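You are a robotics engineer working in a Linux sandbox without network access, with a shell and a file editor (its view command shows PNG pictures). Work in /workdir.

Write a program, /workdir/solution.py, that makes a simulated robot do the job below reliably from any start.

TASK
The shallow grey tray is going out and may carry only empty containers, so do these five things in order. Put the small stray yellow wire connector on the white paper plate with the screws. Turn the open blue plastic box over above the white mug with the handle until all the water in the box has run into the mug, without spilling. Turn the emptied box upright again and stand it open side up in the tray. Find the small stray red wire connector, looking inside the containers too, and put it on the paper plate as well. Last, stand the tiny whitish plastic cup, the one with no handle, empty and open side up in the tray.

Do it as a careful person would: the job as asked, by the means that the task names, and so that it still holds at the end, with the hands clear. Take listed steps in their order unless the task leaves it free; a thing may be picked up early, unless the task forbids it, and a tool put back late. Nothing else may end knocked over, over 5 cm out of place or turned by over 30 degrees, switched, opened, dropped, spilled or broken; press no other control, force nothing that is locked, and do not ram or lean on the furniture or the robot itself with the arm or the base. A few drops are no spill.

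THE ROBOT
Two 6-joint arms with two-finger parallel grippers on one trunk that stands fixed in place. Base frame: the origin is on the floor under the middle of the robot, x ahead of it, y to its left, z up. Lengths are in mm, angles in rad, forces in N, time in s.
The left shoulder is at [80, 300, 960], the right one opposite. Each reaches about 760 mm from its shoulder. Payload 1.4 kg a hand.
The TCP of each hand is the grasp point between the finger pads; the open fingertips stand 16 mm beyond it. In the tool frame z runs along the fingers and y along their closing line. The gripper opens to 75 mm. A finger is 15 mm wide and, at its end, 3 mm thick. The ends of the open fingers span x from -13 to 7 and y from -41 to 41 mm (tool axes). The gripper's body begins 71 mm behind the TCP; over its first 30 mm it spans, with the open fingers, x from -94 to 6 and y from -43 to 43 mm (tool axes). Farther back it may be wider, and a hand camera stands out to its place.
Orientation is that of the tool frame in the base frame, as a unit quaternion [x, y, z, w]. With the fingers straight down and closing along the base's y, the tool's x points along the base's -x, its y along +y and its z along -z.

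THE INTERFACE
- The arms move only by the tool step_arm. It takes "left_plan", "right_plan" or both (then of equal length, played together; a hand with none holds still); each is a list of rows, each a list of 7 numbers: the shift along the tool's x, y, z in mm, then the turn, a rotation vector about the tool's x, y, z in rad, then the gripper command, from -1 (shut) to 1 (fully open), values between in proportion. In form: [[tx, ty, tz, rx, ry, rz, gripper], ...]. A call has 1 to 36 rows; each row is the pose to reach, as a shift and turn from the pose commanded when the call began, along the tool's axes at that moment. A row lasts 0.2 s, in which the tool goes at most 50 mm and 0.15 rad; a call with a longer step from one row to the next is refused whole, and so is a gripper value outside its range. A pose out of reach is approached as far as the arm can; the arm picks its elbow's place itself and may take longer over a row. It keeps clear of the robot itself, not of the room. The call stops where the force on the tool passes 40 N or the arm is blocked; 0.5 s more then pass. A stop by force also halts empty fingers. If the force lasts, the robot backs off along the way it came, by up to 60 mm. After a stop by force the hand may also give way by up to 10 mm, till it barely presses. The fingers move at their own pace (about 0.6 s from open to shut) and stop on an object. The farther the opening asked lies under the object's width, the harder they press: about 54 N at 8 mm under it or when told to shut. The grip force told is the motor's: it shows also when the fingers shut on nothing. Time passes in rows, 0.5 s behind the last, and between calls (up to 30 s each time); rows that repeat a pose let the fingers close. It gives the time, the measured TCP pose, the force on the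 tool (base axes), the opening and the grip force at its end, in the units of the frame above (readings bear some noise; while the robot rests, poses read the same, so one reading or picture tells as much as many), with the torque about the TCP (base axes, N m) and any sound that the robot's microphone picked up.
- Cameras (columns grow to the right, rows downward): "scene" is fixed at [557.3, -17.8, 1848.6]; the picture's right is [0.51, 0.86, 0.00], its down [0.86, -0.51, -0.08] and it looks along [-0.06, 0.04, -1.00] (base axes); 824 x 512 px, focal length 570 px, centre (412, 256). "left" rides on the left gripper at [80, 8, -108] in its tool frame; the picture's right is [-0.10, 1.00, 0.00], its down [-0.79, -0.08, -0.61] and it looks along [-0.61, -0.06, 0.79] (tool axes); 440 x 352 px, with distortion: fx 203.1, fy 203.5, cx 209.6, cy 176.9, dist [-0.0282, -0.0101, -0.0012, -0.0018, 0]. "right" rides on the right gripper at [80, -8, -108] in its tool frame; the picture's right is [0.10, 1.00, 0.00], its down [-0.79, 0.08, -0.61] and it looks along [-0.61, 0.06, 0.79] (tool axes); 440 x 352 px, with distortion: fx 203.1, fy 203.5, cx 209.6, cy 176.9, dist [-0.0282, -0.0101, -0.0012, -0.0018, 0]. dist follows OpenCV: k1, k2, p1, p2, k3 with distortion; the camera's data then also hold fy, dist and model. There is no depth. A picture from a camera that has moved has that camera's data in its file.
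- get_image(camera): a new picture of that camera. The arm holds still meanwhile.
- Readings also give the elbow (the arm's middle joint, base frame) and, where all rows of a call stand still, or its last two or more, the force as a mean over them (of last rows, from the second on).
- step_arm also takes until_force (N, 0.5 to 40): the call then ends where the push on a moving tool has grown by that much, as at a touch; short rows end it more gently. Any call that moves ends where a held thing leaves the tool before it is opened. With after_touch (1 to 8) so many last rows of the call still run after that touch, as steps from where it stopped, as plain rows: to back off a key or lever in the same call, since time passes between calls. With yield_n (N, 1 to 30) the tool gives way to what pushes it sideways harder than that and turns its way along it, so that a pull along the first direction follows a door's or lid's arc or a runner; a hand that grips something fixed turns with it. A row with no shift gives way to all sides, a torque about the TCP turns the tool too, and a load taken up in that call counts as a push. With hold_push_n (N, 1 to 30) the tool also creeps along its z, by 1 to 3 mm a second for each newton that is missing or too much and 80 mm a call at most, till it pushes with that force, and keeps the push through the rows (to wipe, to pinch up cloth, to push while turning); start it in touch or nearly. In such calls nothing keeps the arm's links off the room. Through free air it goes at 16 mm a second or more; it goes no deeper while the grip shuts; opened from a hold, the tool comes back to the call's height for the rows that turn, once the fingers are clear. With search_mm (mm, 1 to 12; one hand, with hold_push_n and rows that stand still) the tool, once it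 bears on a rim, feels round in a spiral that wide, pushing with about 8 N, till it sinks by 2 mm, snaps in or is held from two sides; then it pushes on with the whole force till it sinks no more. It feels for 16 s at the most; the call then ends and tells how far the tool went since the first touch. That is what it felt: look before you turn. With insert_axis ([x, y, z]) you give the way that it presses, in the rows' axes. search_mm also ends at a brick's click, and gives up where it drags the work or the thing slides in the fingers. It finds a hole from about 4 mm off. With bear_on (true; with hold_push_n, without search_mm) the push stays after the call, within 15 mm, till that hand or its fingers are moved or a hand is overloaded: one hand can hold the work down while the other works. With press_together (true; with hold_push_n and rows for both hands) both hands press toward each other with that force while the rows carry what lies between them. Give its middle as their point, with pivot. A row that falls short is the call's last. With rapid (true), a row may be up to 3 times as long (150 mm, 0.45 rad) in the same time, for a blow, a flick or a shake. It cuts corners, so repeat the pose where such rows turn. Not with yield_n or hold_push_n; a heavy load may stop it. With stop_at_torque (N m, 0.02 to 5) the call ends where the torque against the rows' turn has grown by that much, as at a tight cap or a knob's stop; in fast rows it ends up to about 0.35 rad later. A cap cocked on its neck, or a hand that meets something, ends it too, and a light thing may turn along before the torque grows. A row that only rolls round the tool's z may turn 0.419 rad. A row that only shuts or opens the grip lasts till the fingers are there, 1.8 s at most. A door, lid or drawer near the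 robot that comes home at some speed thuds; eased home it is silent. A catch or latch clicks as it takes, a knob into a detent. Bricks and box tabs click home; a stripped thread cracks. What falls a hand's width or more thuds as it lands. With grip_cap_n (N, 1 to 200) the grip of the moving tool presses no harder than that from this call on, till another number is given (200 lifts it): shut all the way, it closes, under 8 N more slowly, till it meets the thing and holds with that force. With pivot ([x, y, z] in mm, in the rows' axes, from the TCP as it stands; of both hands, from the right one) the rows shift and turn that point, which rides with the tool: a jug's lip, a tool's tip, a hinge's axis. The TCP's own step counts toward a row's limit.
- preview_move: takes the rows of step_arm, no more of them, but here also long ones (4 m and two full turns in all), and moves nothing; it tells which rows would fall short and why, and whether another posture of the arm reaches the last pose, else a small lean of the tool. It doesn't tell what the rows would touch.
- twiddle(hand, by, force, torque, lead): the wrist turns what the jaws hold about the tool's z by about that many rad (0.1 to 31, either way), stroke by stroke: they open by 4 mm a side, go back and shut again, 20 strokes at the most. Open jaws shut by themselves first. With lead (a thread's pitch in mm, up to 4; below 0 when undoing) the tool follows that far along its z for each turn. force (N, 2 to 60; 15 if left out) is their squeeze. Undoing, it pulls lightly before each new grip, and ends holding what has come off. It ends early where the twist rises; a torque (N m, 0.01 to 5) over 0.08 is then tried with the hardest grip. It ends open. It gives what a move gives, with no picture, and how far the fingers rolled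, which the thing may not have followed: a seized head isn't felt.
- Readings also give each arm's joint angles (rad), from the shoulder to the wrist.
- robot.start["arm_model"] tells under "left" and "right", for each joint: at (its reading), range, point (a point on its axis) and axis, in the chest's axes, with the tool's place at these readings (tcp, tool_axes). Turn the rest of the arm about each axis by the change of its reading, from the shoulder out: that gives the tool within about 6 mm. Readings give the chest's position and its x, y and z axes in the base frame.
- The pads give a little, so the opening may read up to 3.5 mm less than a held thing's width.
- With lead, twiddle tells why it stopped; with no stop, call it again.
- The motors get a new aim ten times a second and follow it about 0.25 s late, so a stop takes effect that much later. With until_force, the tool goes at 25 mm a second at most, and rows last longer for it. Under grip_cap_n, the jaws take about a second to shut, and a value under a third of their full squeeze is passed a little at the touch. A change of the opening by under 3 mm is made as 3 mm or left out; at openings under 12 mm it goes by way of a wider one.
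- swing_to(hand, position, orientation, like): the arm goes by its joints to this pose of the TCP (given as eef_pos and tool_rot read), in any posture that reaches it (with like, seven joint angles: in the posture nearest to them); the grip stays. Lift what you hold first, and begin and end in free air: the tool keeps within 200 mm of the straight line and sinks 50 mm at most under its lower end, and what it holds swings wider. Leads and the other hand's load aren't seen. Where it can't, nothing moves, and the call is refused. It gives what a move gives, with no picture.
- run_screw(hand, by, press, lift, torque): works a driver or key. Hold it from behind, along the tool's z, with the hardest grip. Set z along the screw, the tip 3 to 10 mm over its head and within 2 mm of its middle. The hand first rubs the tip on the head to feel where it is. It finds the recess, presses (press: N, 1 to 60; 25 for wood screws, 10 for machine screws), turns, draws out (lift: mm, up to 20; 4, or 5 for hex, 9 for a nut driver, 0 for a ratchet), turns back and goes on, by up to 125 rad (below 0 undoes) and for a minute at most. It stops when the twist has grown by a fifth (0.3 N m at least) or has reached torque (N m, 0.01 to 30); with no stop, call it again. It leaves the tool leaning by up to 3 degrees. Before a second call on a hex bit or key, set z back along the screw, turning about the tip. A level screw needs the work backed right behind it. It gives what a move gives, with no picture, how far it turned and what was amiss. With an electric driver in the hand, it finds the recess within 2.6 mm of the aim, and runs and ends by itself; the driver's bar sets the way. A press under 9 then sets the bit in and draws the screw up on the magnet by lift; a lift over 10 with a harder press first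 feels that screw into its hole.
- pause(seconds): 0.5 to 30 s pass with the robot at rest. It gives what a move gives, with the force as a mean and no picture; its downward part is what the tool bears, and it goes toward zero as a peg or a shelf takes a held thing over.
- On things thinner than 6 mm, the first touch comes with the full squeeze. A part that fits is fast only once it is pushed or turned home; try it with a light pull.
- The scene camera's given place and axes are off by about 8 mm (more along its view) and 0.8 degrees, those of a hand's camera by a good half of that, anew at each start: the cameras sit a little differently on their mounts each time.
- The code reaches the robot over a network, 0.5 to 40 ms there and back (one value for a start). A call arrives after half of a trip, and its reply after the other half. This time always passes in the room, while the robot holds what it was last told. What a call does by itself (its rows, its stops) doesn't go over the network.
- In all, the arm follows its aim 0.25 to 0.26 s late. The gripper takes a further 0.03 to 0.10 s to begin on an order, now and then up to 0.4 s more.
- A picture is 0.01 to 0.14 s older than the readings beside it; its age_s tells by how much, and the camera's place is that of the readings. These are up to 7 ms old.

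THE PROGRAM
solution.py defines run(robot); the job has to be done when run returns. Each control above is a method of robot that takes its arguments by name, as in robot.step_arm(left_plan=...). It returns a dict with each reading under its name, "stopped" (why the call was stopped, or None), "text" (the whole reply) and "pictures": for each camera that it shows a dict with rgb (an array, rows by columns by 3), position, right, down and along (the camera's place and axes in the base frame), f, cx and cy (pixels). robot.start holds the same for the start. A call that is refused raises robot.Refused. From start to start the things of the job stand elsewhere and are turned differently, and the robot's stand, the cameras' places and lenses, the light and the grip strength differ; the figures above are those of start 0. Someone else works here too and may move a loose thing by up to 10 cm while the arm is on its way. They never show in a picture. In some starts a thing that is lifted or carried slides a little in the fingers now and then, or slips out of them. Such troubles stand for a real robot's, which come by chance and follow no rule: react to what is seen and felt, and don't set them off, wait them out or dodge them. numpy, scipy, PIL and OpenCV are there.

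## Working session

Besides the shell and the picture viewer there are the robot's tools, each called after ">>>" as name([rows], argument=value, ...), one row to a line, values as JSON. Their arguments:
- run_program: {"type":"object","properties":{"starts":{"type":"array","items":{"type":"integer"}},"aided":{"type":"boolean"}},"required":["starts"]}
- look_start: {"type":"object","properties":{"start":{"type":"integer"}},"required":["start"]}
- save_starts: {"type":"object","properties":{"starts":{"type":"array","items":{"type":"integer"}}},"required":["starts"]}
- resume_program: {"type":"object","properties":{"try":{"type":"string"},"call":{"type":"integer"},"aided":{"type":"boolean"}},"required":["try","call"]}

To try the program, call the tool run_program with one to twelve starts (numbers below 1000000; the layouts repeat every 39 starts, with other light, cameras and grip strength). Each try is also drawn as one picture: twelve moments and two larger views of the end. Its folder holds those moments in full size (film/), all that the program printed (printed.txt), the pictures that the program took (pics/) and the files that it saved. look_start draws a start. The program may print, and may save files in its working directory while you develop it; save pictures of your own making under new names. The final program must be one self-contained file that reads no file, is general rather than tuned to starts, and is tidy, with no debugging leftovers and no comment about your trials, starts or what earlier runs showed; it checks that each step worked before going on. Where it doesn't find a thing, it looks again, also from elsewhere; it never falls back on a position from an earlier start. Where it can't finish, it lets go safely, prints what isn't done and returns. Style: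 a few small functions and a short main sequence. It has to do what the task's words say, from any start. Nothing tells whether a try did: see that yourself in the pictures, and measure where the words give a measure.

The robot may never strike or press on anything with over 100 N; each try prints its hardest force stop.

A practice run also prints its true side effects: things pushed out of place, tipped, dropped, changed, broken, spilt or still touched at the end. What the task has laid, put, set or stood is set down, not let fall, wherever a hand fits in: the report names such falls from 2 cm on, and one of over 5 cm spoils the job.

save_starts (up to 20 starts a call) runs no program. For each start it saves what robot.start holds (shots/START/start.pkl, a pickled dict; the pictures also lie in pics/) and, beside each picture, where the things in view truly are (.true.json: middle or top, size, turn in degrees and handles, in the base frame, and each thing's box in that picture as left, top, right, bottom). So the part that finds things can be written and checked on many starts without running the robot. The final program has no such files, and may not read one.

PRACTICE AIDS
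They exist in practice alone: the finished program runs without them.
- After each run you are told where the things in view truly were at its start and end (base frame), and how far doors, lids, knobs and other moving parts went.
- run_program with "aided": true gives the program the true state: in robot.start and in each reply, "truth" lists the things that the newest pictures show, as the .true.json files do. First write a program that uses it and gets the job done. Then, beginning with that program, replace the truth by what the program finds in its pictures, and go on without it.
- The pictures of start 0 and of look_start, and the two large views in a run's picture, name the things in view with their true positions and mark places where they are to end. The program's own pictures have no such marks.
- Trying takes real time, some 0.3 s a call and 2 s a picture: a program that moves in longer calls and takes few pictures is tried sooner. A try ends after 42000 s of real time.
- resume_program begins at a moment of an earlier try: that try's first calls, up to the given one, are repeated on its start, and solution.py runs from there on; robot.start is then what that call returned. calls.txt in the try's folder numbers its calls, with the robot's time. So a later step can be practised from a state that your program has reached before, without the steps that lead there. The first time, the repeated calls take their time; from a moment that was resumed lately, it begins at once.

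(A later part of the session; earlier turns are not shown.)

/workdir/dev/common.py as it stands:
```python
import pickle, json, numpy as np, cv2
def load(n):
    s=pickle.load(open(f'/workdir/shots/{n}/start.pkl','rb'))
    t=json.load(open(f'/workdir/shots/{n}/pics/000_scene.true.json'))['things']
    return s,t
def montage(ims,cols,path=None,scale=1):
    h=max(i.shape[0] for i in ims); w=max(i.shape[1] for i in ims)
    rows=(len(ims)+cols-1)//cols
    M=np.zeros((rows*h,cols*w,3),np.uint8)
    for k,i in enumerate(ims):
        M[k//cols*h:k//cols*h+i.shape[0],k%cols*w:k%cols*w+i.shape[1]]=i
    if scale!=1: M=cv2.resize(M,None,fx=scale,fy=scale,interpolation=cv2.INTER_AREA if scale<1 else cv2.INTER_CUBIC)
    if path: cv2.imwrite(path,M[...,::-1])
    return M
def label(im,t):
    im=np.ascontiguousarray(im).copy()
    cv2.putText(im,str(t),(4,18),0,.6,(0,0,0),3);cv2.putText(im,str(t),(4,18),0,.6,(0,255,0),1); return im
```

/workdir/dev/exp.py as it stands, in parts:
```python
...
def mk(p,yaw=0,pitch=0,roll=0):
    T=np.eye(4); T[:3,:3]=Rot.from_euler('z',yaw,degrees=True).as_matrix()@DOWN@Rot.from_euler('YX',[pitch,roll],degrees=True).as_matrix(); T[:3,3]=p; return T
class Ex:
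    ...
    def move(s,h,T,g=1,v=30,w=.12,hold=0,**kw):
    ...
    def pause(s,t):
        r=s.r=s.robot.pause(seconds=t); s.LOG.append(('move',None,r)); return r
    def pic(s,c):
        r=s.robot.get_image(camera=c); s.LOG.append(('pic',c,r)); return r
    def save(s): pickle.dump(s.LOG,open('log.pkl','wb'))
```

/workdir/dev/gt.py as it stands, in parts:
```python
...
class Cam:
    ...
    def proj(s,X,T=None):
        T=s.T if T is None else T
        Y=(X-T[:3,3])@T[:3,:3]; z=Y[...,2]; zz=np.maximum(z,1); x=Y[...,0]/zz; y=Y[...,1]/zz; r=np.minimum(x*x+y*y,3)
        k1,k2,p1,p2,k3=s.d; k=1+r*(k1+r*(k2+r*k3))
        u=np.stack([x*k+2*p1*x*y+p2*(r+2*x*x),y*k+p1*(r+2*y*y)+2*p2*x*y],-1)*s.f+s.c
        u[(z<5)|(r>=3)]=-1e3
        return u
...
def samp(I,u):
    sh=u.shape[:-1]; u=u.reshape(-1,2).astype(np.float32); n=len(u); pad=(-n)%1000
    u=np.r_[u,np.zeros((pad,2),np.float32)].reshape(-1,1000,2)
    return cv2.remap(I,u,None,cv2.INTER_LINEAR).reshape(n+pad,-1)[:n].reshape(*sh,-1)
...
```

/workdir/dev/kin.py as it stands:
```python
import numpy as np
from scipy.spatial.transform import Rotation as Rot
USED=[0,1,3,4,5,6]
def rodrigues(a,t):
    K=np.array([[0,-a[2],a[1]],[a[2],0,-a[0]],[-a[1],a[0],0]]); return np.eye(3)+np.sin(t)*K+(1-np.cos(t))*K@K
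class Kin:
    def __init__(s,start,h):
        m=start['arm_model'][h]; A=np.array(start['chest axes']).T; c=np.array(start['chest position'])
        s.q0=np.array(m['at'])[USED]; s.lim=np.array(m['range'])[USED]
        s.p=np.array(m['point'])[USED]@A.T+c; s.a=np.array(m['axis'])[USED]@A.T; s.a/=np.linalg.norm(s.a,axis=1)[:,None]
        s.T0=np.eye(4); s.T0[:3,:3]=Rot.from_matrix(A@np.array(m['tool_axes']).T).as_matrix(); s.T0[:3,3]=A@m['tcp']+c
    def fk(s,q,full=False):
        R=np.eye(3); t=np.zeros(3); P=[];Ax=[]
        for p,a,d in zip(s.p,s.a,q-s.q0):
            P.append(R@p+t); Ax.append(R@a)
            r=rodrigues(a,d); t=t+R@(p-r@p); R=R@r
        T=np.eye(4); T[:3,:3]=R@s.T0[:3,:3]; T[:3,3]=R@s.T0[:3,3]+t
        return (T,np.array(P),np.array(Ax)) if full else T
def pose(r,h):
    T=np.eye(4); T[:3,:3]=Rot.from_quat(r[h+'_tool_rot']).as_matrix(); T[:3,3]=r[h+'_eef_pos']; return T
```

>>> run_program(starts=[0], aided=true)

```text
start 0: the program ran to its end; ended at 13 s after 31 calls; force stops 0; side effects: none; picture: runs/005_start0/film.png
truly, at the start (base frame, mm): wire connector middle [460.0, 7.0, 764.0], turned 135.0 degrees; paper plate middle [645.0, -157.0, 757.0], turned 135.0 degrees; single outlet box middle [535.0, 207.0, 782.0], turned -79.0 degrees; mug middle [587.0, 77.0, 795.0], turned 140.0 degrees; fixings tray middle [460.0, 7.0, 767.0], turned 135.0 degrees; wire connector middle [334.0, -196.0, 764.0], turned 135.0 degrees; small cup middle [334.0, -196.0, 763.0], turned 135.0 degrees; drink can middle [428.0, -199.0, 808.0], turned 150.0 degrees; cleated plank top middle [487.0, -254.0, 719.0], turned 135.0 degrees; wooden stake middle [535.0, -396.0, 755.0], turned 141.0 degrees; wooden stake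 middle [440.0, -478.0, 755.0], turned 138.0 degrees; work glove middle [191.0, -235.0, 754.0]; wood screw middle [594.0, -180.0, 756.0], turned 135.0 degrees; wood screw middle [614.0, -152.0, 756.0], turned 125.0 degrees; wood screw middle [639.0, -199.0, 756.0], turned 150.0 degrees; wood screw middle [659.0, -171.0, 756.0], turned 140.0 degrees
truly, at the end (base frame, mm): wire connector middle [460.0, 7.0, 764.0], turned 135.0 degrees; paper plate middle [645.0, -157.0, 757.0], turned 135.0 degrees; single outlet box middle [535.0, 207.0, 782.0], turned -79.0 degrees; mug middle [587.0, 77.0, 795.0], turned 140.0 degrees; fixings tray middle [460.0, 7.0, 767.0], turned 135.0 degrees; wire connector middle [334.0, -196.0, 764.0], turned 135.0 degrees; small cup middle [334.0, -196.0, 763.0], turned 135.0 degrees; drink can middle [428.0, -199.0, 808.0], turned 150.0 degrees; wood screw middle [614.0, -152.0, 756.0], turned 125.0 degrees; wood screw middle [594.0, -180.0, 756.0], turned 135.0 degrees; wood screw middle [652.0, -136.0, 756.0], turned 155.0 degrees; wood screw middle [659.0, -171.0, 756.0], turned 140.0 degrees; layout sheet middle [695.0, 360.0, 748.0], its own corners [[867.0, 400.0, 748.0], [699.0, 536.0, 745.0], [523.0, 320.0, 747.0], [691.0, 184.0, 744.0]], 100% lying open; wood screw middle [639.0, -199.0, 756.0], turned 150.0 degrees; wood screw middle [694.0, -150.0, 756.0], turned 145.0 degrees; work glove middle [191.0, -235.0, 754.0]
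1 right 4 t 1.4 None err [-1.3  0.1 -5.7] [-0.27  0.71 -0.44] [-0.7, -0.7, -2.4] 75.0 0.0 []
2 right 6 t 3.2 None err [ 3.3 -2.   7.5] [ 0.93 -0.7   0.95] [-9.8, -8.0, -3.8] 75.0 0.0 []
3 right 3 t 4.3 None err [-10.  -11.8   8.4] [ 0.53 -1.89  5.12] [6.4, 3.9, -0.5] 75.0 0.0 ['right hand out of reach, approached as far as the arm can: row 3 (row 3: joint 4 at its end (1 is at the shoulder); short by 21.0 mm and 0.122 rad)']
5 right 3 t 9.0 None err [3.4 2.1 9.9] [ 0.25 -2.09  0.2 ] [1.1, 0.5, 0.3] 75.0 0.0 []
[383.7 -86.8 999.9] 0.111
[ 383.4  -87.  1000.3] 0.141
[ 383.   -87.1 1000.5] 0.138
[ 382.8  -87.3 1000.8] 0.125
[ 382.5  -87.6 1001.6] 0.122
[ 381.9  -88.  1002.3] 0.128
[ 381.7  -88.2 1002.8] 0.115
[ 381.4  -88.4 1004. ] 0.122
[ 381.4  -88.2 1004.5] 0.119
[ 381.6  -88.2 1005. ] 0.116
[ 381.8  -88.  1005.3] 0.113
[ 382.   -87.9 1005.5] 0.143
[ 382.2  -88.  1005.6] 0.129
[ 382.5  -87.9 1004.8] 0.11
[ 382.   -88.  1001.5] 0.125
[ 381.   -88.7 1001.2] 0.116
[ 380.7  -88.8 1001.7] 0.13
[ 380.5  -89.2 1001.7] 0.111
[ 380.5  -89.2 1001.8] 0.125
[ 380.4  -89.2 1001.7] 0.139
[ 380.5  -89.2 1001.7] 0.11
[ 380.5  -89.2 1001.7] 0.124
[ 380.4  -89.2 1001.7] 0.138
[ 381.3  -88.3 1003.3] 0.119
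12.5
```

```bash
cd /workdir/dev; cat ../runs/005_start0/calls.txt | tr '\n' ';'; python3 -c "
from common import *
L=pickle.load(open('../runs/005_start0/log.pkl','rb'))
for k,a,r in L:
    if k=='pic':
        I=r['pictures'][a]['rgb'].astype(int); m=(I[...,0]-I[...,2]>70)&(I[...,1]-I[...,2]>55)&(I[...,2]<50); m[250:]=0
        y,x=np.nonzero(m); print(r['pictures'][a]['position'],r['pictures'][a]['along'],round(np.median(x),1),round(y.mean(),1),len(x))
"
```

```text
1 1.4 s step_arm;2 3.2 s step_arm;3 4.3 s step_arm;4 7.8 s pause;5 9.0 s step_arm;6 9.0 s get_image;7 9.0 s get_image;8 9.1 s get_image;9 9.1 s get_image;10 9.1 s get_image;11 9.2 s get_image;12 9.2 s get_image;13 9.2 s get_image;14 9.2 s get_image;15 9.3 s get_image;16 9.3 s get_image;17 9.3 s get_image;18 9.3 s get_image;19 9.5 s get_image;20 9.7 s get_image;21 9.9 s get_image;22 10.1 s get_image;23 10.3 s get_image;24 10.4 s get_image;25 10.6 s get_image;26 10.8 s get_image;27 11.0 s get_image;28 11.2 s get_image;29 11.3 s get_image;30 12.5 s pause;31 12.5 s get_image;[383.7 -86.8 999.9] [ 0.6024  0.6766 -0.4235] 209.5 71.2 34
[ 383.4  -87.  1000.3] [ 0.603   0.677  -0.4219] 210.0 71.2 28
[ 383.   -87.1 1000.5] [ 0.6033  0.6773 -0.421 ] 210.0 71.4 23
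[ 382.8  -87.3 1000.8] [ 0.6036  0.6775 -0.4204] 210.0 71.5 25
[ 382.5  -87.6 1001.6] [ 0.6037  0.6777 -0.4198] 209.0 71.1 36
[ 381.9  -88.  1002.3] [ 0.6045  0.6778 -0.4186] 209.0 72.3 28
[ 381.7  -88.2 1002.8] [ 0.6048  0.6781 -0.4179] 210.0 72.3 19
[ 381.4  -88.4 1004. ] [ 0.6053  0.6786 -0.4159] 209.0 74.2 25
[ 381.4  -88.2 1004.5] [ 0.6061  0.6791 -0.4141] 208.0 75.0 30
[ 381.6  -88.2 1005. ] [ 0.6069  0.6795 -0.4123] 209.0 75.4 26
[ 381.8  -88.  1005.3] [ 0.6073  0.6802 -0.4104] 208.0 75.8 32
[ 382.   -87.9 1005.5] [ 0.6079  0.6806 -0.409 ] 208.0 76.5 27
[ 382.2  -88.  1005.6] [ 0.6082  0.6806 -0.4084] 208.0 75.6 35
[ 382.5  -87.9 1004.8] [ 0.6081  0.6807 -0.4086] 209.0 77.0 26
[ 382.   -88.  1001.5] [ 0.6041  0.6774 -0.4198] 208.0 82.0 32
[ 381.   -88.7 1001.2] [ 0.6005  0.6748 -0.429 ] 207.0 85.5 25
[ 380.7  -88.8 1001.7] [ 0.6     0.6744 -0.4303] 208.0 80.4 25
[ 380.5  -89.2 1001.7] [ 0.5994  0.6741 -0.4317] 209.0 69.8 29
[ 380.5  -89.2 1001.8] [ 0.5993  0.6741 -0.4317] 210.0 61.1 47
[ 380.4  -89.2 1001.7] [ 0.5992  0.674  -0.432 ] 213.0 53.4 27
[ 380.5  -89.2 1001.7] [ 0.5993  0.6741 -0.4319] 215.0 40.9 35
[ 380.5  -89.2 1001.7] [ 0.5992  0.6741 -0.4319] 216.0 31.8 35
[ 380.4  -89.2 1001.7] [ 0.5992  0.6741 -0.432 ] 218.0 20.7 45
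[ 381.3  -88.3 1003.3] [ 0.6018  0.6763 -0.4248] 219.0 9.5 59
[ 381.3  -88.2 1003.4] [ 0.6018  0.6764 -0.4245] 219.0 7.3 54
```

```bash
cd /workdir; cat >> dev/kin.py <<'E'
def ik(T,h):
    """closed form, nominal geometry; T (...,4,4) -> q (...,6) in readings' signs"""
    sg=1 if h=='right' else -1
    R=T[...,:3,:3]; x,z=R[...,0],R[...,2]
    W=T[...,:3,3]-166.3*z-44*x-[60,-300*sg,960]
    az=np.arctan2(W[...,1],W[...,0]); c,s=np.cos(az),np.sin(az)
    zr,zt=z[...,0]*c+z[...,1]*s,-z[...,0]*s+z[...,1]*c
    pit=np.arctan2(-z[...,2],zr); pit=np.where(pit<-1.9,pit+2*np.pi,pit)
    q5=-np.arcsin(np.clip(zt,-1,1))
    r=np.hypot(W[...,0],W[...,1])-20-74*np.cos(pit); hh=W[...,2]+74*np.sin(pit)
    l1,l2,off=264.,np.hypot(245,60),np.arctan2(60,245)
    cb=(r*r+hh*hh-l1*l1-l2*l2)/(2*l1*l2); b=np.arccos(np.clip(cb,-1,1))
    q2=np.arctan2(r,hh)-np.arctan2(l2*np.sin(b),l1+l2*np.cos(b)); q3=np.where(abs(cb)<=1,b+off,0)
    q4=pit-(q2+q3-np.pi/2)
    dn=np.stack([-np.sin(pit)*c,-np.sin(pit)*s,-np.cos(pit)],-1)
    q6=np.arctan2((np.cross(dn,x)*z).sum(-1),(dn*x).sum(-1))
    return np.stack([sg*az,q2,q3,q4,np.pi/2+sg*q5,sg*q6],-1)
E
cd dev; python3 -c "
from kin import *; from common import *
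s,t=load(1); rng=np.random.default_rng(0)
for h in('left','right'):
    K=Kin(s,h)
    for i in range(4):
        q=rng.uniform([-1,0,.6,-1,.5,-2],[1,1,2,1,2.6,2]); print(np.round(ik(K.fk(q),h)-q,4))
"
cd ..; cat > solution.py <<'E'
import sys; sys.path.insert(0,'/workdir/dev')
from exp import *
def run(robot):
    e=Ex(robot); h='right'
    e.move(h,mk([400,-250,930],0,-10)); e.pause(1)
    for ax in (2,1,0):
        for d in (2,2,2,2,2,-2,-2,-2,-2,-2):
            p=pose(e.r,h); row=[0,0,0,0,0,0,1]; row[ax]=d
            e.r=robot.step_arm(right_plan=[row]); print(ax,d,np.round((np.linalg.inv(p)@pose(e.r,h))[:3,3],1),e.r[h+'_ft_force'])
        p=pose(e.r,h); e.pause(1); print('pause',np.round((np.linalg.inv(p)@pose(e.r,h))[:3,3],1))
    e.move(h,mk([500,-150,1150],0,-60),v=20)
    e.move(h,mk([560,-60,1330],0,-90),v=20); e.pause(1); e.pic('scene'); e.pic(h)
    for g in (0.5,0,-.5,-1):
        e.r=robot.step_arm(right_plan=[[0,0,0,0,0,0,g]]*2); e.LOG.append(('move',None,e.r)); e.pic(h); print(e.r[h+'_grip_width'])
    e.pic('scene')
    for a in (np.pi/2,-np.pi/2):
        e.r=robot.step_arm(right_plan=[[0,0,0,0,0,a*k/12,1] for k in range(1,13)]); e.LOG.append(('move',None,e.r)); e.pause(1); e.pic('scene'); e.pic(h)
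    e.save()
E
```

```text
[ 0.0001  0.      0.0001 -0.0002 -0.     -0.0001]
[-0.     -0.0002  0.0004 -0.0001 -0.0001  0.0001]
[ 0.     -0.0004  0.0008 -0.0004  0.     -0.    ]
[-0.0002 -0.0003  0.0007 -0.0004 -0.0001  0.0003]
[-0.     -0.0006  0.0005 -0.0001 -0.0001  0.    ]
[ 0.0001 -0.0012  0.0017 -0.0007 -0.0001  0.0001]
[-0.     -0.0006  0.0007 -0.0004 -0.0002  0.    ]
[-0.     -0.0009  0.0012 -0.0005 -0.0002  0.    ]
```

>>> run_program(starts=[0], aided=true)

```text
start 0: the program ran to its end; ended at 51 s after 57 calls; force stops 0; side effects: none; picture: runs/006_start0/film.png
truly, at the start (base frame, mm): wire connector middle [460.0, 7.0, 764.0], turned 135.0 degrees; paper plate middle [645.0, -157.0, 757.0], turned 135.0 degrees; single outlet box middle [535.0, 207.0, 782.0], turned -79.0 degrees; mug middle [587.0, 77.0, 795.0], turned 140.0 degrees; fixings tray middle [460.0, 7.0, 767.0], turned 135.0 degrees; wire connector middle [334.0, -196.0, 764.0], turned 135.0 degrees; small cup middle [334.0, -196.0, 763.0], turned 135.0 degrees; drink can middle [428.0, -199.0, 808.0], turned 150.0 degrees; cleated plank top middle [487.0, -254.0, 719.0], turned 135.0 degrees; wooden stake middle [535.0, -396.0, 755.0], turned 141.0 degrees; wooden stake middle [440.0, -478.0, 755.0], turned 138.0 degrees; work glove middle [191.0, -235.0, 754.0]; wood screw middle [594.0, -180.0, 756.0], turned 135.0 degrees; wood screw middle [614.0, -152.0, 756.0], turned 125.0 degrees; wood screw middle [639.0, -199.0, 756.0], turned 150.0 degrees; wood screw middle [659.0, -171.0, 756.0], turned 140.0 degrees
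truly, at the end (base frame, mm): wire connector middle [460.0, 7.0, 764.0], turned 135.0 degrees; paper plate middle [645.0, -157.0, 757.0], turned 135.0 degrees; single outlet box middle [535.0, 207.0, 782.0], turned -79.0 degrees; mug middle [587.0, 77.0, 795.0], turned 140.0 degrees; fixings tray middle [460.0, 7.0, 767.0], turned 135.0 degrees; small cup middle [334.0, -196.0, 763.0], turned 135.0 degrees; layout sheet middle [695.0, 360.0, 748.0], its own corners [[867.0, 400.0, 748.0], [699.0, 536.0, 745.0], [523.0, 320.0, 747.0], [691.0, 184.0, 744.0]], 100% lying open
1 right 3 t 1.2 None err [ 0.   0.3 -2.6] [-0.03  0.48 -0.34] [3.1, -0.6, -0.1] 75.0 0.0 []
2 2 [ 0.3 -0.1  1.1] [4.7, -0.1, 1.9]
2 2 [-0.4 -0.2  0.6] [2.8, -0.4, 1.4]
2 2 [-0.6  0.1  1. ] [4.5, 1.1, 3.3]
2 2 [-0.2  0.7  1.7] [2.4, -0.3, 1.3]
2 2 [-0.  -0.6  1.4] [3.0, 0.6, 0.6]
2 -2 [ 0.1  0.  -0.1] [-0.2, 0.0, 0.0]
2 -2 [ 1.  -0.2 -0.3] [-1.4, -0.3, -1.0]
2 -2 [ 1.   0.3 -0.3] [0.1, -1.3, -2.5]
2 -2 [ 0.4 -0.5 -0.5] [-4.3, -1.6, -2.9]
2 -2 [ 0.8  0.2 -1.4] [-3.3, -1.3, -3.0]
pause [-0.  -0.1 -0.3]
1 2 [-0.4  1.1 -0.7] [-1.9, -0.8, -3.2]
1 2 [ 0.1  2.3 -0. ] [-3.9, -1.8, -3.1]
1 2 [ 0.1  2.1 -0.3] [-0.9, 0.3, -0.7]
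1 2 [-0.4  1.7 -0.5] [-1.5, -0.4, -1.6]
1 2 [-0.2  2.1 -0.4] [-2.6, -1.9, -0.9]
1 -2 [-0.1 -0.6  0. ] [-2.2, -0.5, -0.9]
1 -2 [-0.3 -1.3 -0.1] [-0.3, 1.2, -0.4]
1 -2 [-0.1 -1.3  0. ] [-0.7, 0.3, -0.9]
1 -2 [-0.2 -2.3 -0.1] [1.4, 0.4, -1.0]
1 -2 [-0.4 -2.3  0.4] [1.3, 1.7, -1.2]
pause [-0.  -0.1 -0.1]
0 2 [ 0.3  0.5 -0.7] [7.1, 0.9, 1.3]
0 2 [ 1.7 -0.7 -0.5] [3.5, 1.1, 0.9]
0 2 [ 2.5 -0.5  0.4] [5.0, 1.0, -0.5]
0 2 [ 2.1 -0.1 -0.4] [3.9, 0.8, 0.0]
0 2 [ 3.2 -0.1  0.3] [3.9, 0.3, 0.0]
0 -2 [-0.1 -0.   0. ] [-0.1, 0.5, -1.2]
0 -2 [-2.1  0.2 -1.3] [-3.1, -0.2, -1.8]
0 -2 [-3.5  0.3 -2.2] [-4.1, -0.1, -1.4]
0 -2 [-1.7  0.3  0.9] [-4.8, -0.4, -1.2]
0 -2 [-2.1  0.  -0.1] [-3.9, 0.6, -1.1]
pause [-0.1  0.   0. ]
6 right 14 t 32.5 None err [ 0.3 -2.6 -4.8] [0.02 1.08 0.26] [-4.3, -3.3, -4.3] 75.0 0.0 []
7 right 11 t 35.3 None err [ -5.6  -5.5 -11.8] [-0.49  2.27 -0.49] [1.4, 0.9, 1.0] 75.0 0.1 ['right hand out of reach, approached as far as the arm can: row 11 (row 11: the arm is stretched; short by 16.0 mm and 0.035 rad)']
56.1
38.1
18.9
0.0
```

```bash
cd /workdir/dev; python3 -c "
from common import *; from gt import *; from kin import *
L=pickle.load(open('../runs/006_start0/log.pkl','rb')); ims=[]
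for k,a,r in L:
    if k!='pic': last=r
    elif a=='scene':
        cam=Cam(r['pictures'][a]); M=pose(last,'right'); z=M[:3,2]
        e2=np.cross([0,0,1],z); e2/=np.linalg.norm(e2)
        A,B=np.meshgrid(np.arange(-300,60,.5),np.arange(130,-130,-.5))
        X=M[:3,3]+A[...,None]*z+B[...,None]*e2
        im=samp(cam.rgb,cam.proj(X)); im=(255*(im/255.)**.6).astype(np.uint8)
        for x in range(0,720,100): im[::6,x]=(0,255,0)
        for y in range(60,520,100): im[y,::6]=(0,255,0)
        ims.append(im); print(M.round(2))
montage(ims[:3],2,'../out/a.png')
" | tail -3
```

```text
 [-0.0000e+00  1.0000e+00  0.0000e+00 -6.5400e+01]
 [-1.0000e+00 -0.0000e+00 -3.0000e-02  1.3182e+03]
 [ 0.0000e+00  0.0000e+00  0.0000e+00  1.0000e+00]]
```

View /workdir/out/a.png

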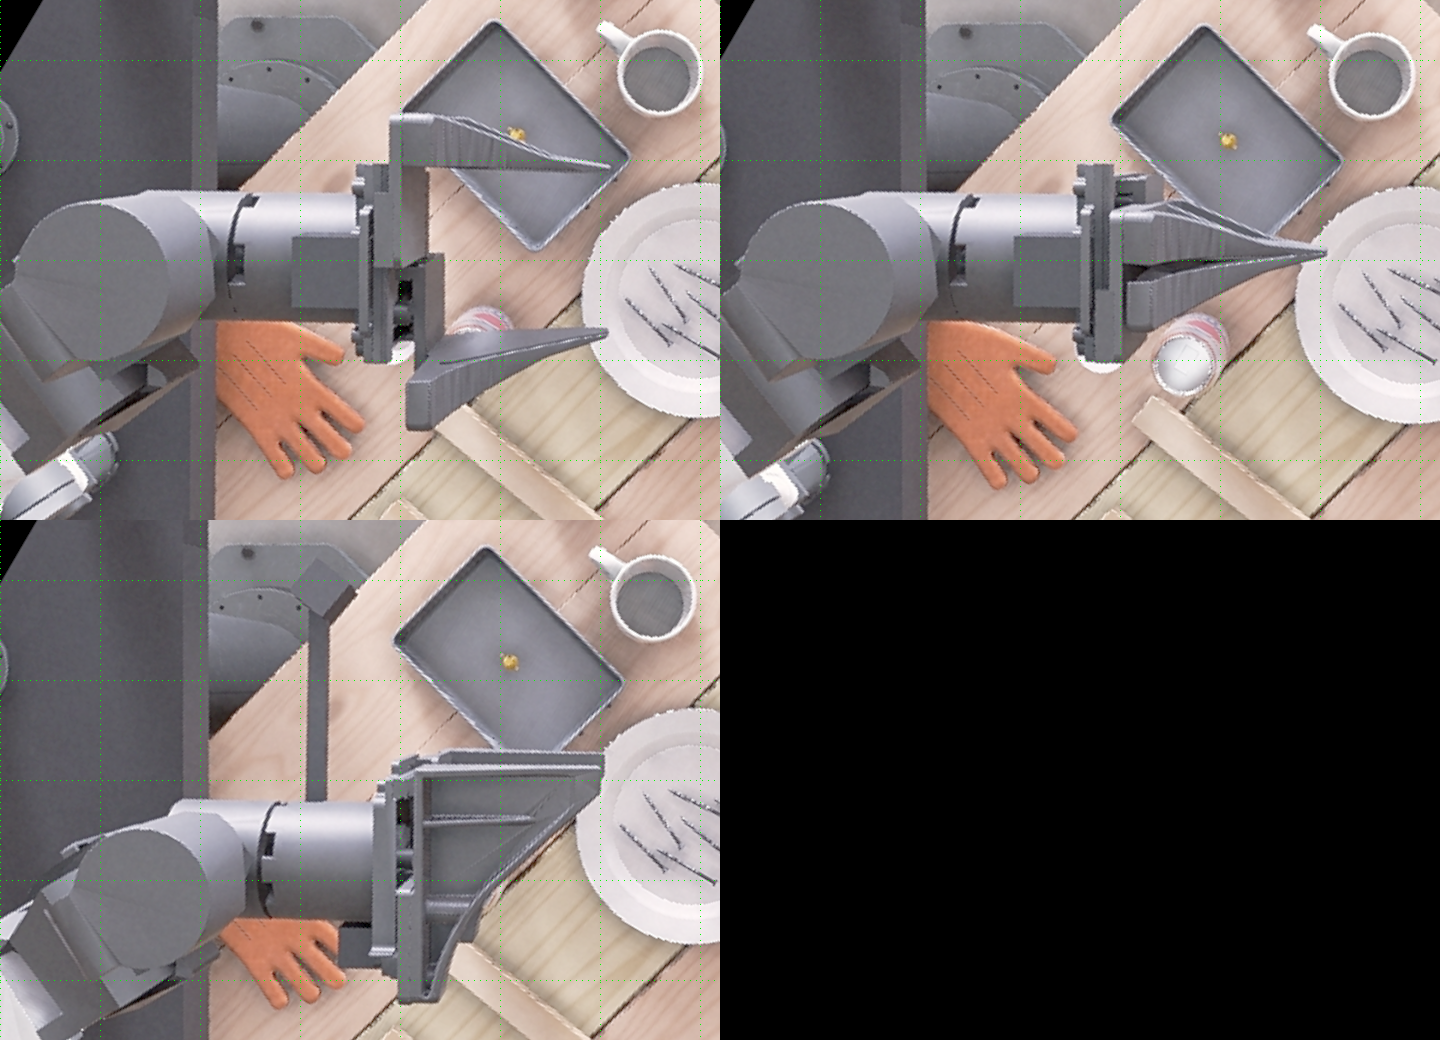

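```bash
cd /workdir; cat >> dev/exp.py <<'E'
LO=np.array([-1.3,-.6,.65,-1.45,.25,-1.95]); HI=np.array([1.3,1.7,2.6,1.45,2.89,1.95])
def feas(T,h):
    q=ik(T,h); return np.all((q>LO)&(q<HI),-1)
class Ex2(Ex):
    def __init__(s,robot):
        super().__init__(robot); s.K={h:Kin(robot.start,h) for h in('left','right')}; s.cmd={}; s.g={'left':1,'right':1}
    def sync(s,h,T):
        r=s.r=s.robot.swing_to(hand=h,position=list(T[:3,3]),orientation=list(Rot.from_matrix(T[:3,:3]).as_quat())); s.cmd[h]=T; s.LOG.append(('move',(h,T),r)); print('swing',r['time'],pose(r,h)[:3,3]-T[:3,3])
    def path(s,h,Ts,hold=0,**kw):
        Ts=list(Ts)+[Ts[-1]]*hold
        for i in range(0,len(Ts),36):
            I=np.linalg.inv(s.cmd[h]); D=[I@T for T in Ts[i:i+36]]
            rows=[[*d[:3,3],*Rot.from_matrix(d[:3,:3]).as_rotvec(),s.g[h]] for d in D]
            r=s.r=s.robot.step_arm(**{h+'_plan':rows},**kw); s.cmd[h]=Ts[i:i+36][-1]
            s.LOG.append(('move',(h,s.cmd[h],Ts[i:i+36]),r))
            print(len(s.LOG),h,len(rows),'t',r['time'],r['stopped'],'err',np.round(pose(r,h)[:3,3]-s.cmd[h][:3,3],1),'dq',np.round(np.degrees(np.array(r[h+'_joint angles'])[USED]-ik(s.cmd[h],h)),1),r[h+'_ft_force'],r[h+'_grip_width'],r[h+'_gripper_force'],[l for l in r['text'].split('\n') if 'reach' in l or 'sound' in l])
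        return r
    def jpath(s,h,T,v=30,w=.11):
        a,b=ik(s.cmd[h],h),ik(T,h); t=np.linspace(0,1,60); Ts=np.array([s.K[h].fk(a+(b-a)*k) for k in t])
        d=np.maximum(np.linalg.norm(np.diff(Ts[:,:3,3],axis=0),axis=1)/v,Rot.from_matrix(np.transpose(Ts[:-1,:3,:3],(0,2,1))@Ts[1:,:3,:3]).magnitude()/w); c=np.r_[0,np.cumsum(d)]
        n=int(c[-1])+1
        return [s.K[h].fk(a+(b-a)*k) for k in np.interp(np.linspace(0,c[-1],n+1)[1:-1],c,t)]+[T]
    def line(s,h,T,v=15,w=.06):
        D=np.linalg.inv(s.cmd[h])@T; rv=Rot.from_matrix(D[:3,:3]).as_rotvec(); n=int(max(np.linalg.norm(D[:3,3])/v,np.linalg.norm(rv)/w))+1; out=[]
        for k in range(1,n+1):
            E=np.eye(4); E[:3,3]=D[:3,3]*k/n; E[:3,:3]=Rot.from_rotvec(rv*k/n).as_matrix(); out.append(s.cmd[h]@E)
        return out
E
cat > solution.py <<'E'
import sys; sys.path.insert(0,'/workdir/dev')
from exp import *
def run(robot):
    e=Ex2(robot); rng=np.random.default_rng(1)
    e.sync('right',mk([150,-680,1000],-75,-10)); e.sync('left',mk([150,680,1000],75,-10)); e.pause(1); e.pic('scene')
    for h,sg in(('left',1),('right',-1)):
        e.path(h,e.jpath(h,mk([420,sg*250,980],0,-15)))
        n=0
        while n<22:
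            p=[rng.uniform(380,600),rng.uniform(20,300) if sg>0 else rng.uniform(-250,50),rng.uniform(905,990)]
            T=mk(p,rng.uniform(-110,110),rng.uniform(-40,50),rng.uniform(-45,45))
            if not feas(T,h): continue
            P=e.jpath(h,T); pts=np.array([[0,0,10,1],[95,0,-100,1],[-105,80,-70,1],[-105,-80,-70,1],[10,80,-70,1],[10,-80,-70,1]]).T
            if min((X@pts)[2].min() for X in P)<(875 if sg>0 else 893): continue
            e.path(h,P,hold=2); e.pic(h); n+=1
        e.path(h,e.jpath(h,mk([420,sg*250,1000],0,-25)))
        e.path(h,e.jpath(h,mk([150,sg*680,1000],sg*75,-10)))
    e.save()
E
```

```text
(no output)
```

>>> run_program(starts=[0,3], aided=true)

```text
start 0: the program ran to its end; ended at 190 s after 98 calls; force stops 0; side effects: none; picture: runs/007_start0/film.png
truly, at the start (base frame, mm): wire connector middle [460.0, 7.0, 764.0], turned 135.0 degrees; paper plate middle [645.0, -157.0, 757.0], turned 135.0 degrees; single outlet box middle [535.0, 207.0, 782.0], turned -79.0 degrees; mug middle [587.0, 77.0, 795.0], turned 140.0 degrees; fixings tray middle [460.0, 7.0, 767.0], turned 135.0 degrees; wire connector middle [334.0, -196.0, 764.0], turned 135.0 degrees; small cup middle [334.0, -196.0, 763.0], turned 135.0 degrees; drink can middle [428.0, -199.0, 808.0], turned 150.0 degrees; cleated plank top middle [487.0, -254.0, 719.0], turned 135.0 degrees; wooden stake middle [535.0, -396.0, 755.0], turned 141.0 degrees; wooden stake middle [440.0, -478.0, 755.0], turned 138.0 degrees; work glove middle [191.0, -235.0, 754.0]; wood screw middle [594.0, -180.0, 756.0], turned 135.0 degrees; wood screw middle [614.0, -152.0, 756.0], turned 125.0 degrees; wood screw middle [639.0, -199.0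, 756.0], turned 150.0 degrees; wood screw middle [659.0, -171.0, 756.0], turned 140.0 degrees
truly, at the end (base frame, mm): wire connector middle [460.0, 7.0, 764.0], turned 135.0 degrees; paper plate middle [645.0, -157.0, 757.0], turned 135.0 degrees; single outlet box middle [535.0, 207.0, 782.0], turned -79.0 degrees; mug middle [587.0, 77.0, 795.0], turned 140.0 degrees; fixings tray middle [460.0, 7.0, 767.0], turned 135.0 degrees; wire connector middle [334.0, -196.0, 764.0], turned 135.0 degrees; small cup middle [334.0, -196.0, 763.0], turned 135.0 degrees; work glove middle [23.0, -464.0, 754.0]; wooden stake middle [440.0, -478.0, 755.0], turned 138.0 degrees
r [ 0.9 -0.9 -4.3] dq [-0.2  0.7 -0.4  0.5 -0.1  0.5] [4.8, 1.9, 2.3] 75.0 0.0 []
58 right 15 t 111.0 None err [0.4 0.6 2.4] dq [ 0.2 -0.2 -0.3  0.1  0.4 -0.3] [5.0, 3.9, 1.3] 75.0 0.0 []
60 right 11 t 113.8 None err [ 1.1  1.  -0.5] dq [ 0.1  0.7 -0.9  0.7  0.1 -0.3] [3.6, 1.8, 1.5] 75.0 0.0 []
62 right 9 t 116.2 None err [-2.1  1.1  1.5] dq [ 0.1 -0.7  0.8 -0.4 -0.5 -0.5] [-5.2, -2.0, -2.1] 75.0 0.0 []
64 right 9 t 118.5 None err [-2.3 -3.3  2.7] dq [-0.2 -0.7  0.6  0.6  0.2 -0.3] [-5.5, -3.1, -1.1] 75.0 0.0 []
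66 right 18 t 122.7 None err [ 0.8 -0.2 -3.5] dq [-0.1  0.6 -0.4  0.3 -0.2  0.3] [5.0, 4.0, 0.1] 75.0 0.0 []
68 right 9 t 125.1 None err [ 3.4  3.4 -0.3] dq [ 0.1  0.8 -0.6 -0.3 -0.4 -0.4] [2.3, 2.4, 0.9] 75.0 0.1 []
70 right 23 t 130.2 None err [-4.6  0.1 -1.2] dq [ 0.2 -0.5  0.6  0.5  0.2 -0.3] [-3.2, -0.1, -0.8] 75.0 0.0 []
72 right 27 t 136.2 None err [ 2.4  2.  -3.2] dq [-0.2  0.7 -0.3 -0.5 -0.4  0.3] [3.0, 2.4, -0.4] 75.0 0.0 []
74 right 9 t 138.6 None err [-4.1 -2.2 -0.3] dq [-0.1 -0.6  0.5  0.5 -0.  -0.4] [-8.3, -2.7, -2.4] 75.0 0.0 []
76 right 19 t 143.0 None err [ 1.8 -1.4 -2.4] dq [-0.2  0.7 -0.7  0.9  0.1 -0.2] [2.5, 1.0, 0.1] 75.0 0.0 []
78 right 9 t 145.3 None err [-0.5  0.4 -0.1] dq [ 0.1 -0.4  0.8 -0.8  0.3  0.3] [-4.0, 0.1, -1.0] 75.0 0.1 []
80 right 18 t 149.5 None err [-0.2 -0.6  1.5] dq [-0.2 -0.6  0.5 -0.4 -0.2  0.5] [-3.8, -1.9, -1.9] 75.0 0.2 []
82 right 14 t 152.9 None err [2.4 3.6 4.9] dq [ 0.1 -0.5 -0.4 -0.4 -0.7  0.5] [-0.2, 0.8, 1.9] 75.0 0.1 []
84 right 18 t 157.1 None err [-1.5 -3.5 -1.4] dq [-0.3 -0.   0.1  0.6  0.1 -0.4] [-3.0, -2.0, -1.0] 75.0 0.1 []
86 right 19 t 161.4 None err [ 0.5  3.1 -6.4] dq [ 0.3  0.9 -0.4  0.3 -0.   0.5] [4.7, 1.5, -0.5] 75.0 0.0 []
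88 right 14 t 164.8 None err [ 0.9 -2.4  1.3] dq [-0.2 -0.3  0.4 -0.4  0.3 -0.2] [-0.8, -1.5, -0.3] 75.0 0.0 []
90 right 16 t 168.6 None err [ 0.4 -0.7  3.6] dq [-0.2 -0.4 -0.2  0.2 -0.2 -0.4] [2.3, 0.0, 1.8] 75.0 0.0 []
92 right 10 t 171.2 None err [ 2.7  0.5 -0.8] dq [ 0.1  0.5 -0.4 -0.2  0.1  0.1] [1.8, 1.9, 0.6] 75.0 0.1 []
94 right 20 t 175.8 None err [-0.  -1.7  1. ] dq [-0.1 -0.4  0.4 -0.3  0.2  0.3] [-0.8, -0.9, 0.0] 75.0 0.0 []
96 right 31 t 182.6 None err [ 0.3 -0.6  2.1] dq [-0.2 -0.1 -0.3  0.1 -0.4 -0.5] [-11.4, -4.2, -5.1] 75.0 0.1 []
98 right 13 t 185.8 None err [ 0.   0.9 -2. ] dq [ 0.2  0.6 -0.4  0.4  0.2  0.3] [4.7, 1.3, 2.2] 75.0 0.1 []
99 right 19 t 190.2 None err [0.  1.8 0.3] dq [ 0.1 -0.7  1.  -0.5  0.3  0.4] [-1.6, 7.9, -4.8] 75.0 0.1 []

start 3: the program ran to its end; ended at 190 s after 98 calls; force stops 0; side effects: none; picture: runs/007_start3/film.png
truly, at the start (base frame, mm): wire connector middle [424.0, 42.0, 764.0], turned 135.0 degrees; paper plate middle [610.0, -122.0, 757.0], turned 135.0 degrees; single outlet box middle [456.0, 192.0, 782.0], turned 23.0 degrees; mug middle [569.0, 118.0, 795.0], turned -166.0 degrees; fixings tray middle [424.0, 42.0, 767.0], turned 135.0 degrees; wire connector middle [299.0, -161.0, 764.0], turned 135.0 degrees; small cup middle [299.0, -161.0, 763.0], turned 135.0 degrees; wooden stake middle [499.0, -360.0, 755.0], turned 141.0 degrees; drink can middle [393.0, -164.0, 808.0], turned 150.0 degrees; cleated plank top middle [451.0, -218.0, 719.0], turned 135.0 degrees; wooden stake middle [405.0, -443.0, 755.0], turned 138.0 degrees; wood screw middle [559.0, -144.0, 756.0], turned 135.0 degrees; wood screw middle [603.0, -163.0, 756.0], turned 150.0 degrees; wood screw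 middle [579.0, -117.0, 756.0], turned 125.0 degrees; work glove middle [155.0, -199.0, 754.0]; wood screw middle [624.0, -136.0, 756.0], turned 140.0 degrees
truly, at the end (base frame, mm): wire connector middle [424.0, 42.0, 764.0], turned 135.0 degrees; paper plate middle [610.0, -122.0, 757.0], turned 135.0 degrees; single outlet box middle [456.0, 192.0, 782.0], turned 23.0 degrees; mug middle [569.0, 118.0, 795.0], turned -166.0 degrees; fixings tray middle [424.0, 42.0, 767.0], turned 135.0 degrees; wire connector middle [299.0, -161.0, 764.0], turned 135.0 degrees; small cup middle [299.0, -161.0, 763.0], turned 135.0 degrees; wooden stake middle [405.0, -443.0, 755.0], turned 138.0 degrees
 [ 1.  -1.4 -6.5] dq [-0.3  0.7  0.   0.  -0.1  0.3] [1.4, 0.4, 0.2] 75.1 0.0 []
58 right 15 t 111.0 None err [-0.2  0.5  3.1] dq [ 0.3 -0.5  0.1 -0.1  0.3 -0.7] [-6.9, -3.5, -1.4] 75.1 0.1 []
60 right 11 t 113.8 None err [-0.1  1.  -3. ] dq [ 0.   0.6 -0.3  0.3 -0.4 -0.3] [3.8, 3.0, 0.6] 75.1 0.1 []
62 right 9 t 116.2 None err [-0.8  0.2  3.3] dq [-0.1 -0.7  0.4 -0.4 -0.4 -0.8] [-5.1, -3.3, -1.0] 75.1 0.0 []
64 right 9 t 118.6 None err [ 1.1 -2.9  1. ] dq [-0.3 -0.6  1.1 -0.7  0.2 -0.2] [-8.0, -3.7, -3.3] 75.1 0.1 []
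66 right 18 t 122.7 None err [-0.3  0.  -4.3] dq [-0.1  0.9 -0.7  0.8 -0.5  0.6] [2.7, 3.6, 0.6] 75.1 0.0 []
68 right 9 t 125.1 None err [ 2.1  2.9 -2.2] dq [ 0.1  0.5 -0.1 -0.7 -0.5 -0.7] [2.9, 3.2, 0.4] 75.1 0.1 []
70 right 23 t 130.3 None err [-2.9 -0.1  1.6] dq [ 0.1 -0.7  0.6  0.1  0.2 -0.5] [-3.8, -0.4, -0.4] 75.1 0.1 []
72 right 27 t 136.2 None err [ 1.4  2.1 -4. ] dq [-0.1  0.7 -0.2 -0.3 -0.5  0.6] [2.3, 1.5, 0.4] 75.1 0.1 []
74 right 9 t 138.6 None err [-3.  -0.8  2.3] dq [ 0.1 -0.6  0.1  0.6  0.2 -0.5] [-3.9, -0.8, -1.0] 75.1 0.2 []
76 right 19 t 143.0 None err [ 1.1 -2.2 -3.8] dq [-0.2  0.6 -0.2  0.1  0.2 -0.6] [3.5, 2.1, 0.2] 75.1 0.0 []
78 right 9 t 145.4 None err [-1.2 -1.   1.7] dq [-0.1 -0.7  0.5 -0.1  0.3  0.4] [-2.2, 0.4, 0.4] 75.1 0.0 []
80 right 18 t 149.5 None err [-1.   0.3  1.3] dq [ 0.  -0.6  0.5 -0.4 -0.1  0.5] [-4.3, -2.2, -2.2] 75.1 0.0 []
82 right 14 t 152.9 None err [1.3 2.9 4. ] dq [ 0.1 -0.5 -0.1 -0.4 -0.4  0.5] [-1.9, -0.6, 0.1] 75.1 0.0 []
84 right 18 t 157.1 None err [-0.  -3.2 -0.8] dq [-0.1 -0.1  0.1  0.2  0.5 -0.3] [-3.7, -2.3, -1.5] 75.1 0.1 []
86 right 19 t 161.5 None err [ 0.1  3.4 -6. ] dq [ 0.2  0.8 -0.4  0.4 -0.4  0.2] [3.6, 0.5, -0.8] 75.1 0.0 []
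88 right 14 t 164.9 None err [-0.4 -3.5  1.9] dq [-0.2 -0.7  0.6 -0.2  0.3 -0.7] [-4.9, -1.5, 0.2] 75.1 0.0 []
90 right 16 t 168.7 None err [-0.5 -1.9 -0.6] dq [-0.3 -0.1 -0.1  0.4 -0.4 -0.4] [1.7, -0.1, 0.0] 75.1 0.1 []
92 right 10 t 171.2 None err [ 2.3  2.1 -1.9] dq [ 0.5  0.7 -0.3 -0.3  0.6  0.5] [3.3, 2.2, 0.2] 75.1 0.0 []
94 right 20 t 175.8 None err [-0.2 -1.4  1.1] dq [-0.  -0.4  0.4 -0.3  0.4  0.4] [-0.7, -1.0, 0.4] 75.1 0.1 []
96 right 31 t 182.6 None err [4.7 0.3 2.7] dq [-0.2 -0.6  0.5 -1.6 -0.2 -0.3] [6.2, 1.4, 2.8] 75.1 0.0 []
98 right 13 t 185.8 None err [ 2.3  1.  -2.4] dq [ 0.2  1.1 -0.9  0.4  0.3  0.4] [7.3, 2.7, 2.9] 75.1 0.1 []
99 right 19 t 190.2 None err [-1.3  2.7  0.3] dq [ 0.  -1.5  2.2 -1.4  0.3  0.2] [-0.9, 6.8, -2.5] 75.1 0.1 []
```

```bash
cd /workdir/dev; head -4 ../runs/007_start0/printed.txt; python3 -c "
from common import *; from gt import *; from kin import *
L=pickle.load(open('../runs/007_start0/log.pkl','rb')); L3=pickle.load(open('../runs/007_start3/log.pkl','rb'))
sc=[r['pictures'][a]['rgb'] for l in (L,L3) for k,a,r in l if k=='pic' and a=='scene']
ims=[label(r['pictures'][a]['rgb'],i) for i,(k,a,r) in enumerate(L) if k=='pic' and a!='scene']
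A=montage(sc,2); B=montage(ims[::4][:12],4)
M=np.zeros((A.shape[0]+B.shape[0],B.shape[1],3),np.uint8); M[:512,:A.shape[1]]=A; M[512:]=B
montage([M],1,'../out/a.png')
"
```

```text
swing 1.6 [-0.9 -1.5  0.7]
swing 3.2 [-0.1 -0.5  0.2]
6 left 19 t 9.1 None err [ 0.5  0.6 -3.4] dq [-0.2  0.4  0.1 -0.2 -0.4 -0.1] [1.5, 0.7, 1.5] 75.0 0.0 []
7 left 5 t 10.7 None err [ 0.9  0.8 -2.2] dq [-0.5  0.6 -0.5  0.4 -0.7  0.1] [4.6, -1.3, 0.5] 75.0 0.0 []
```

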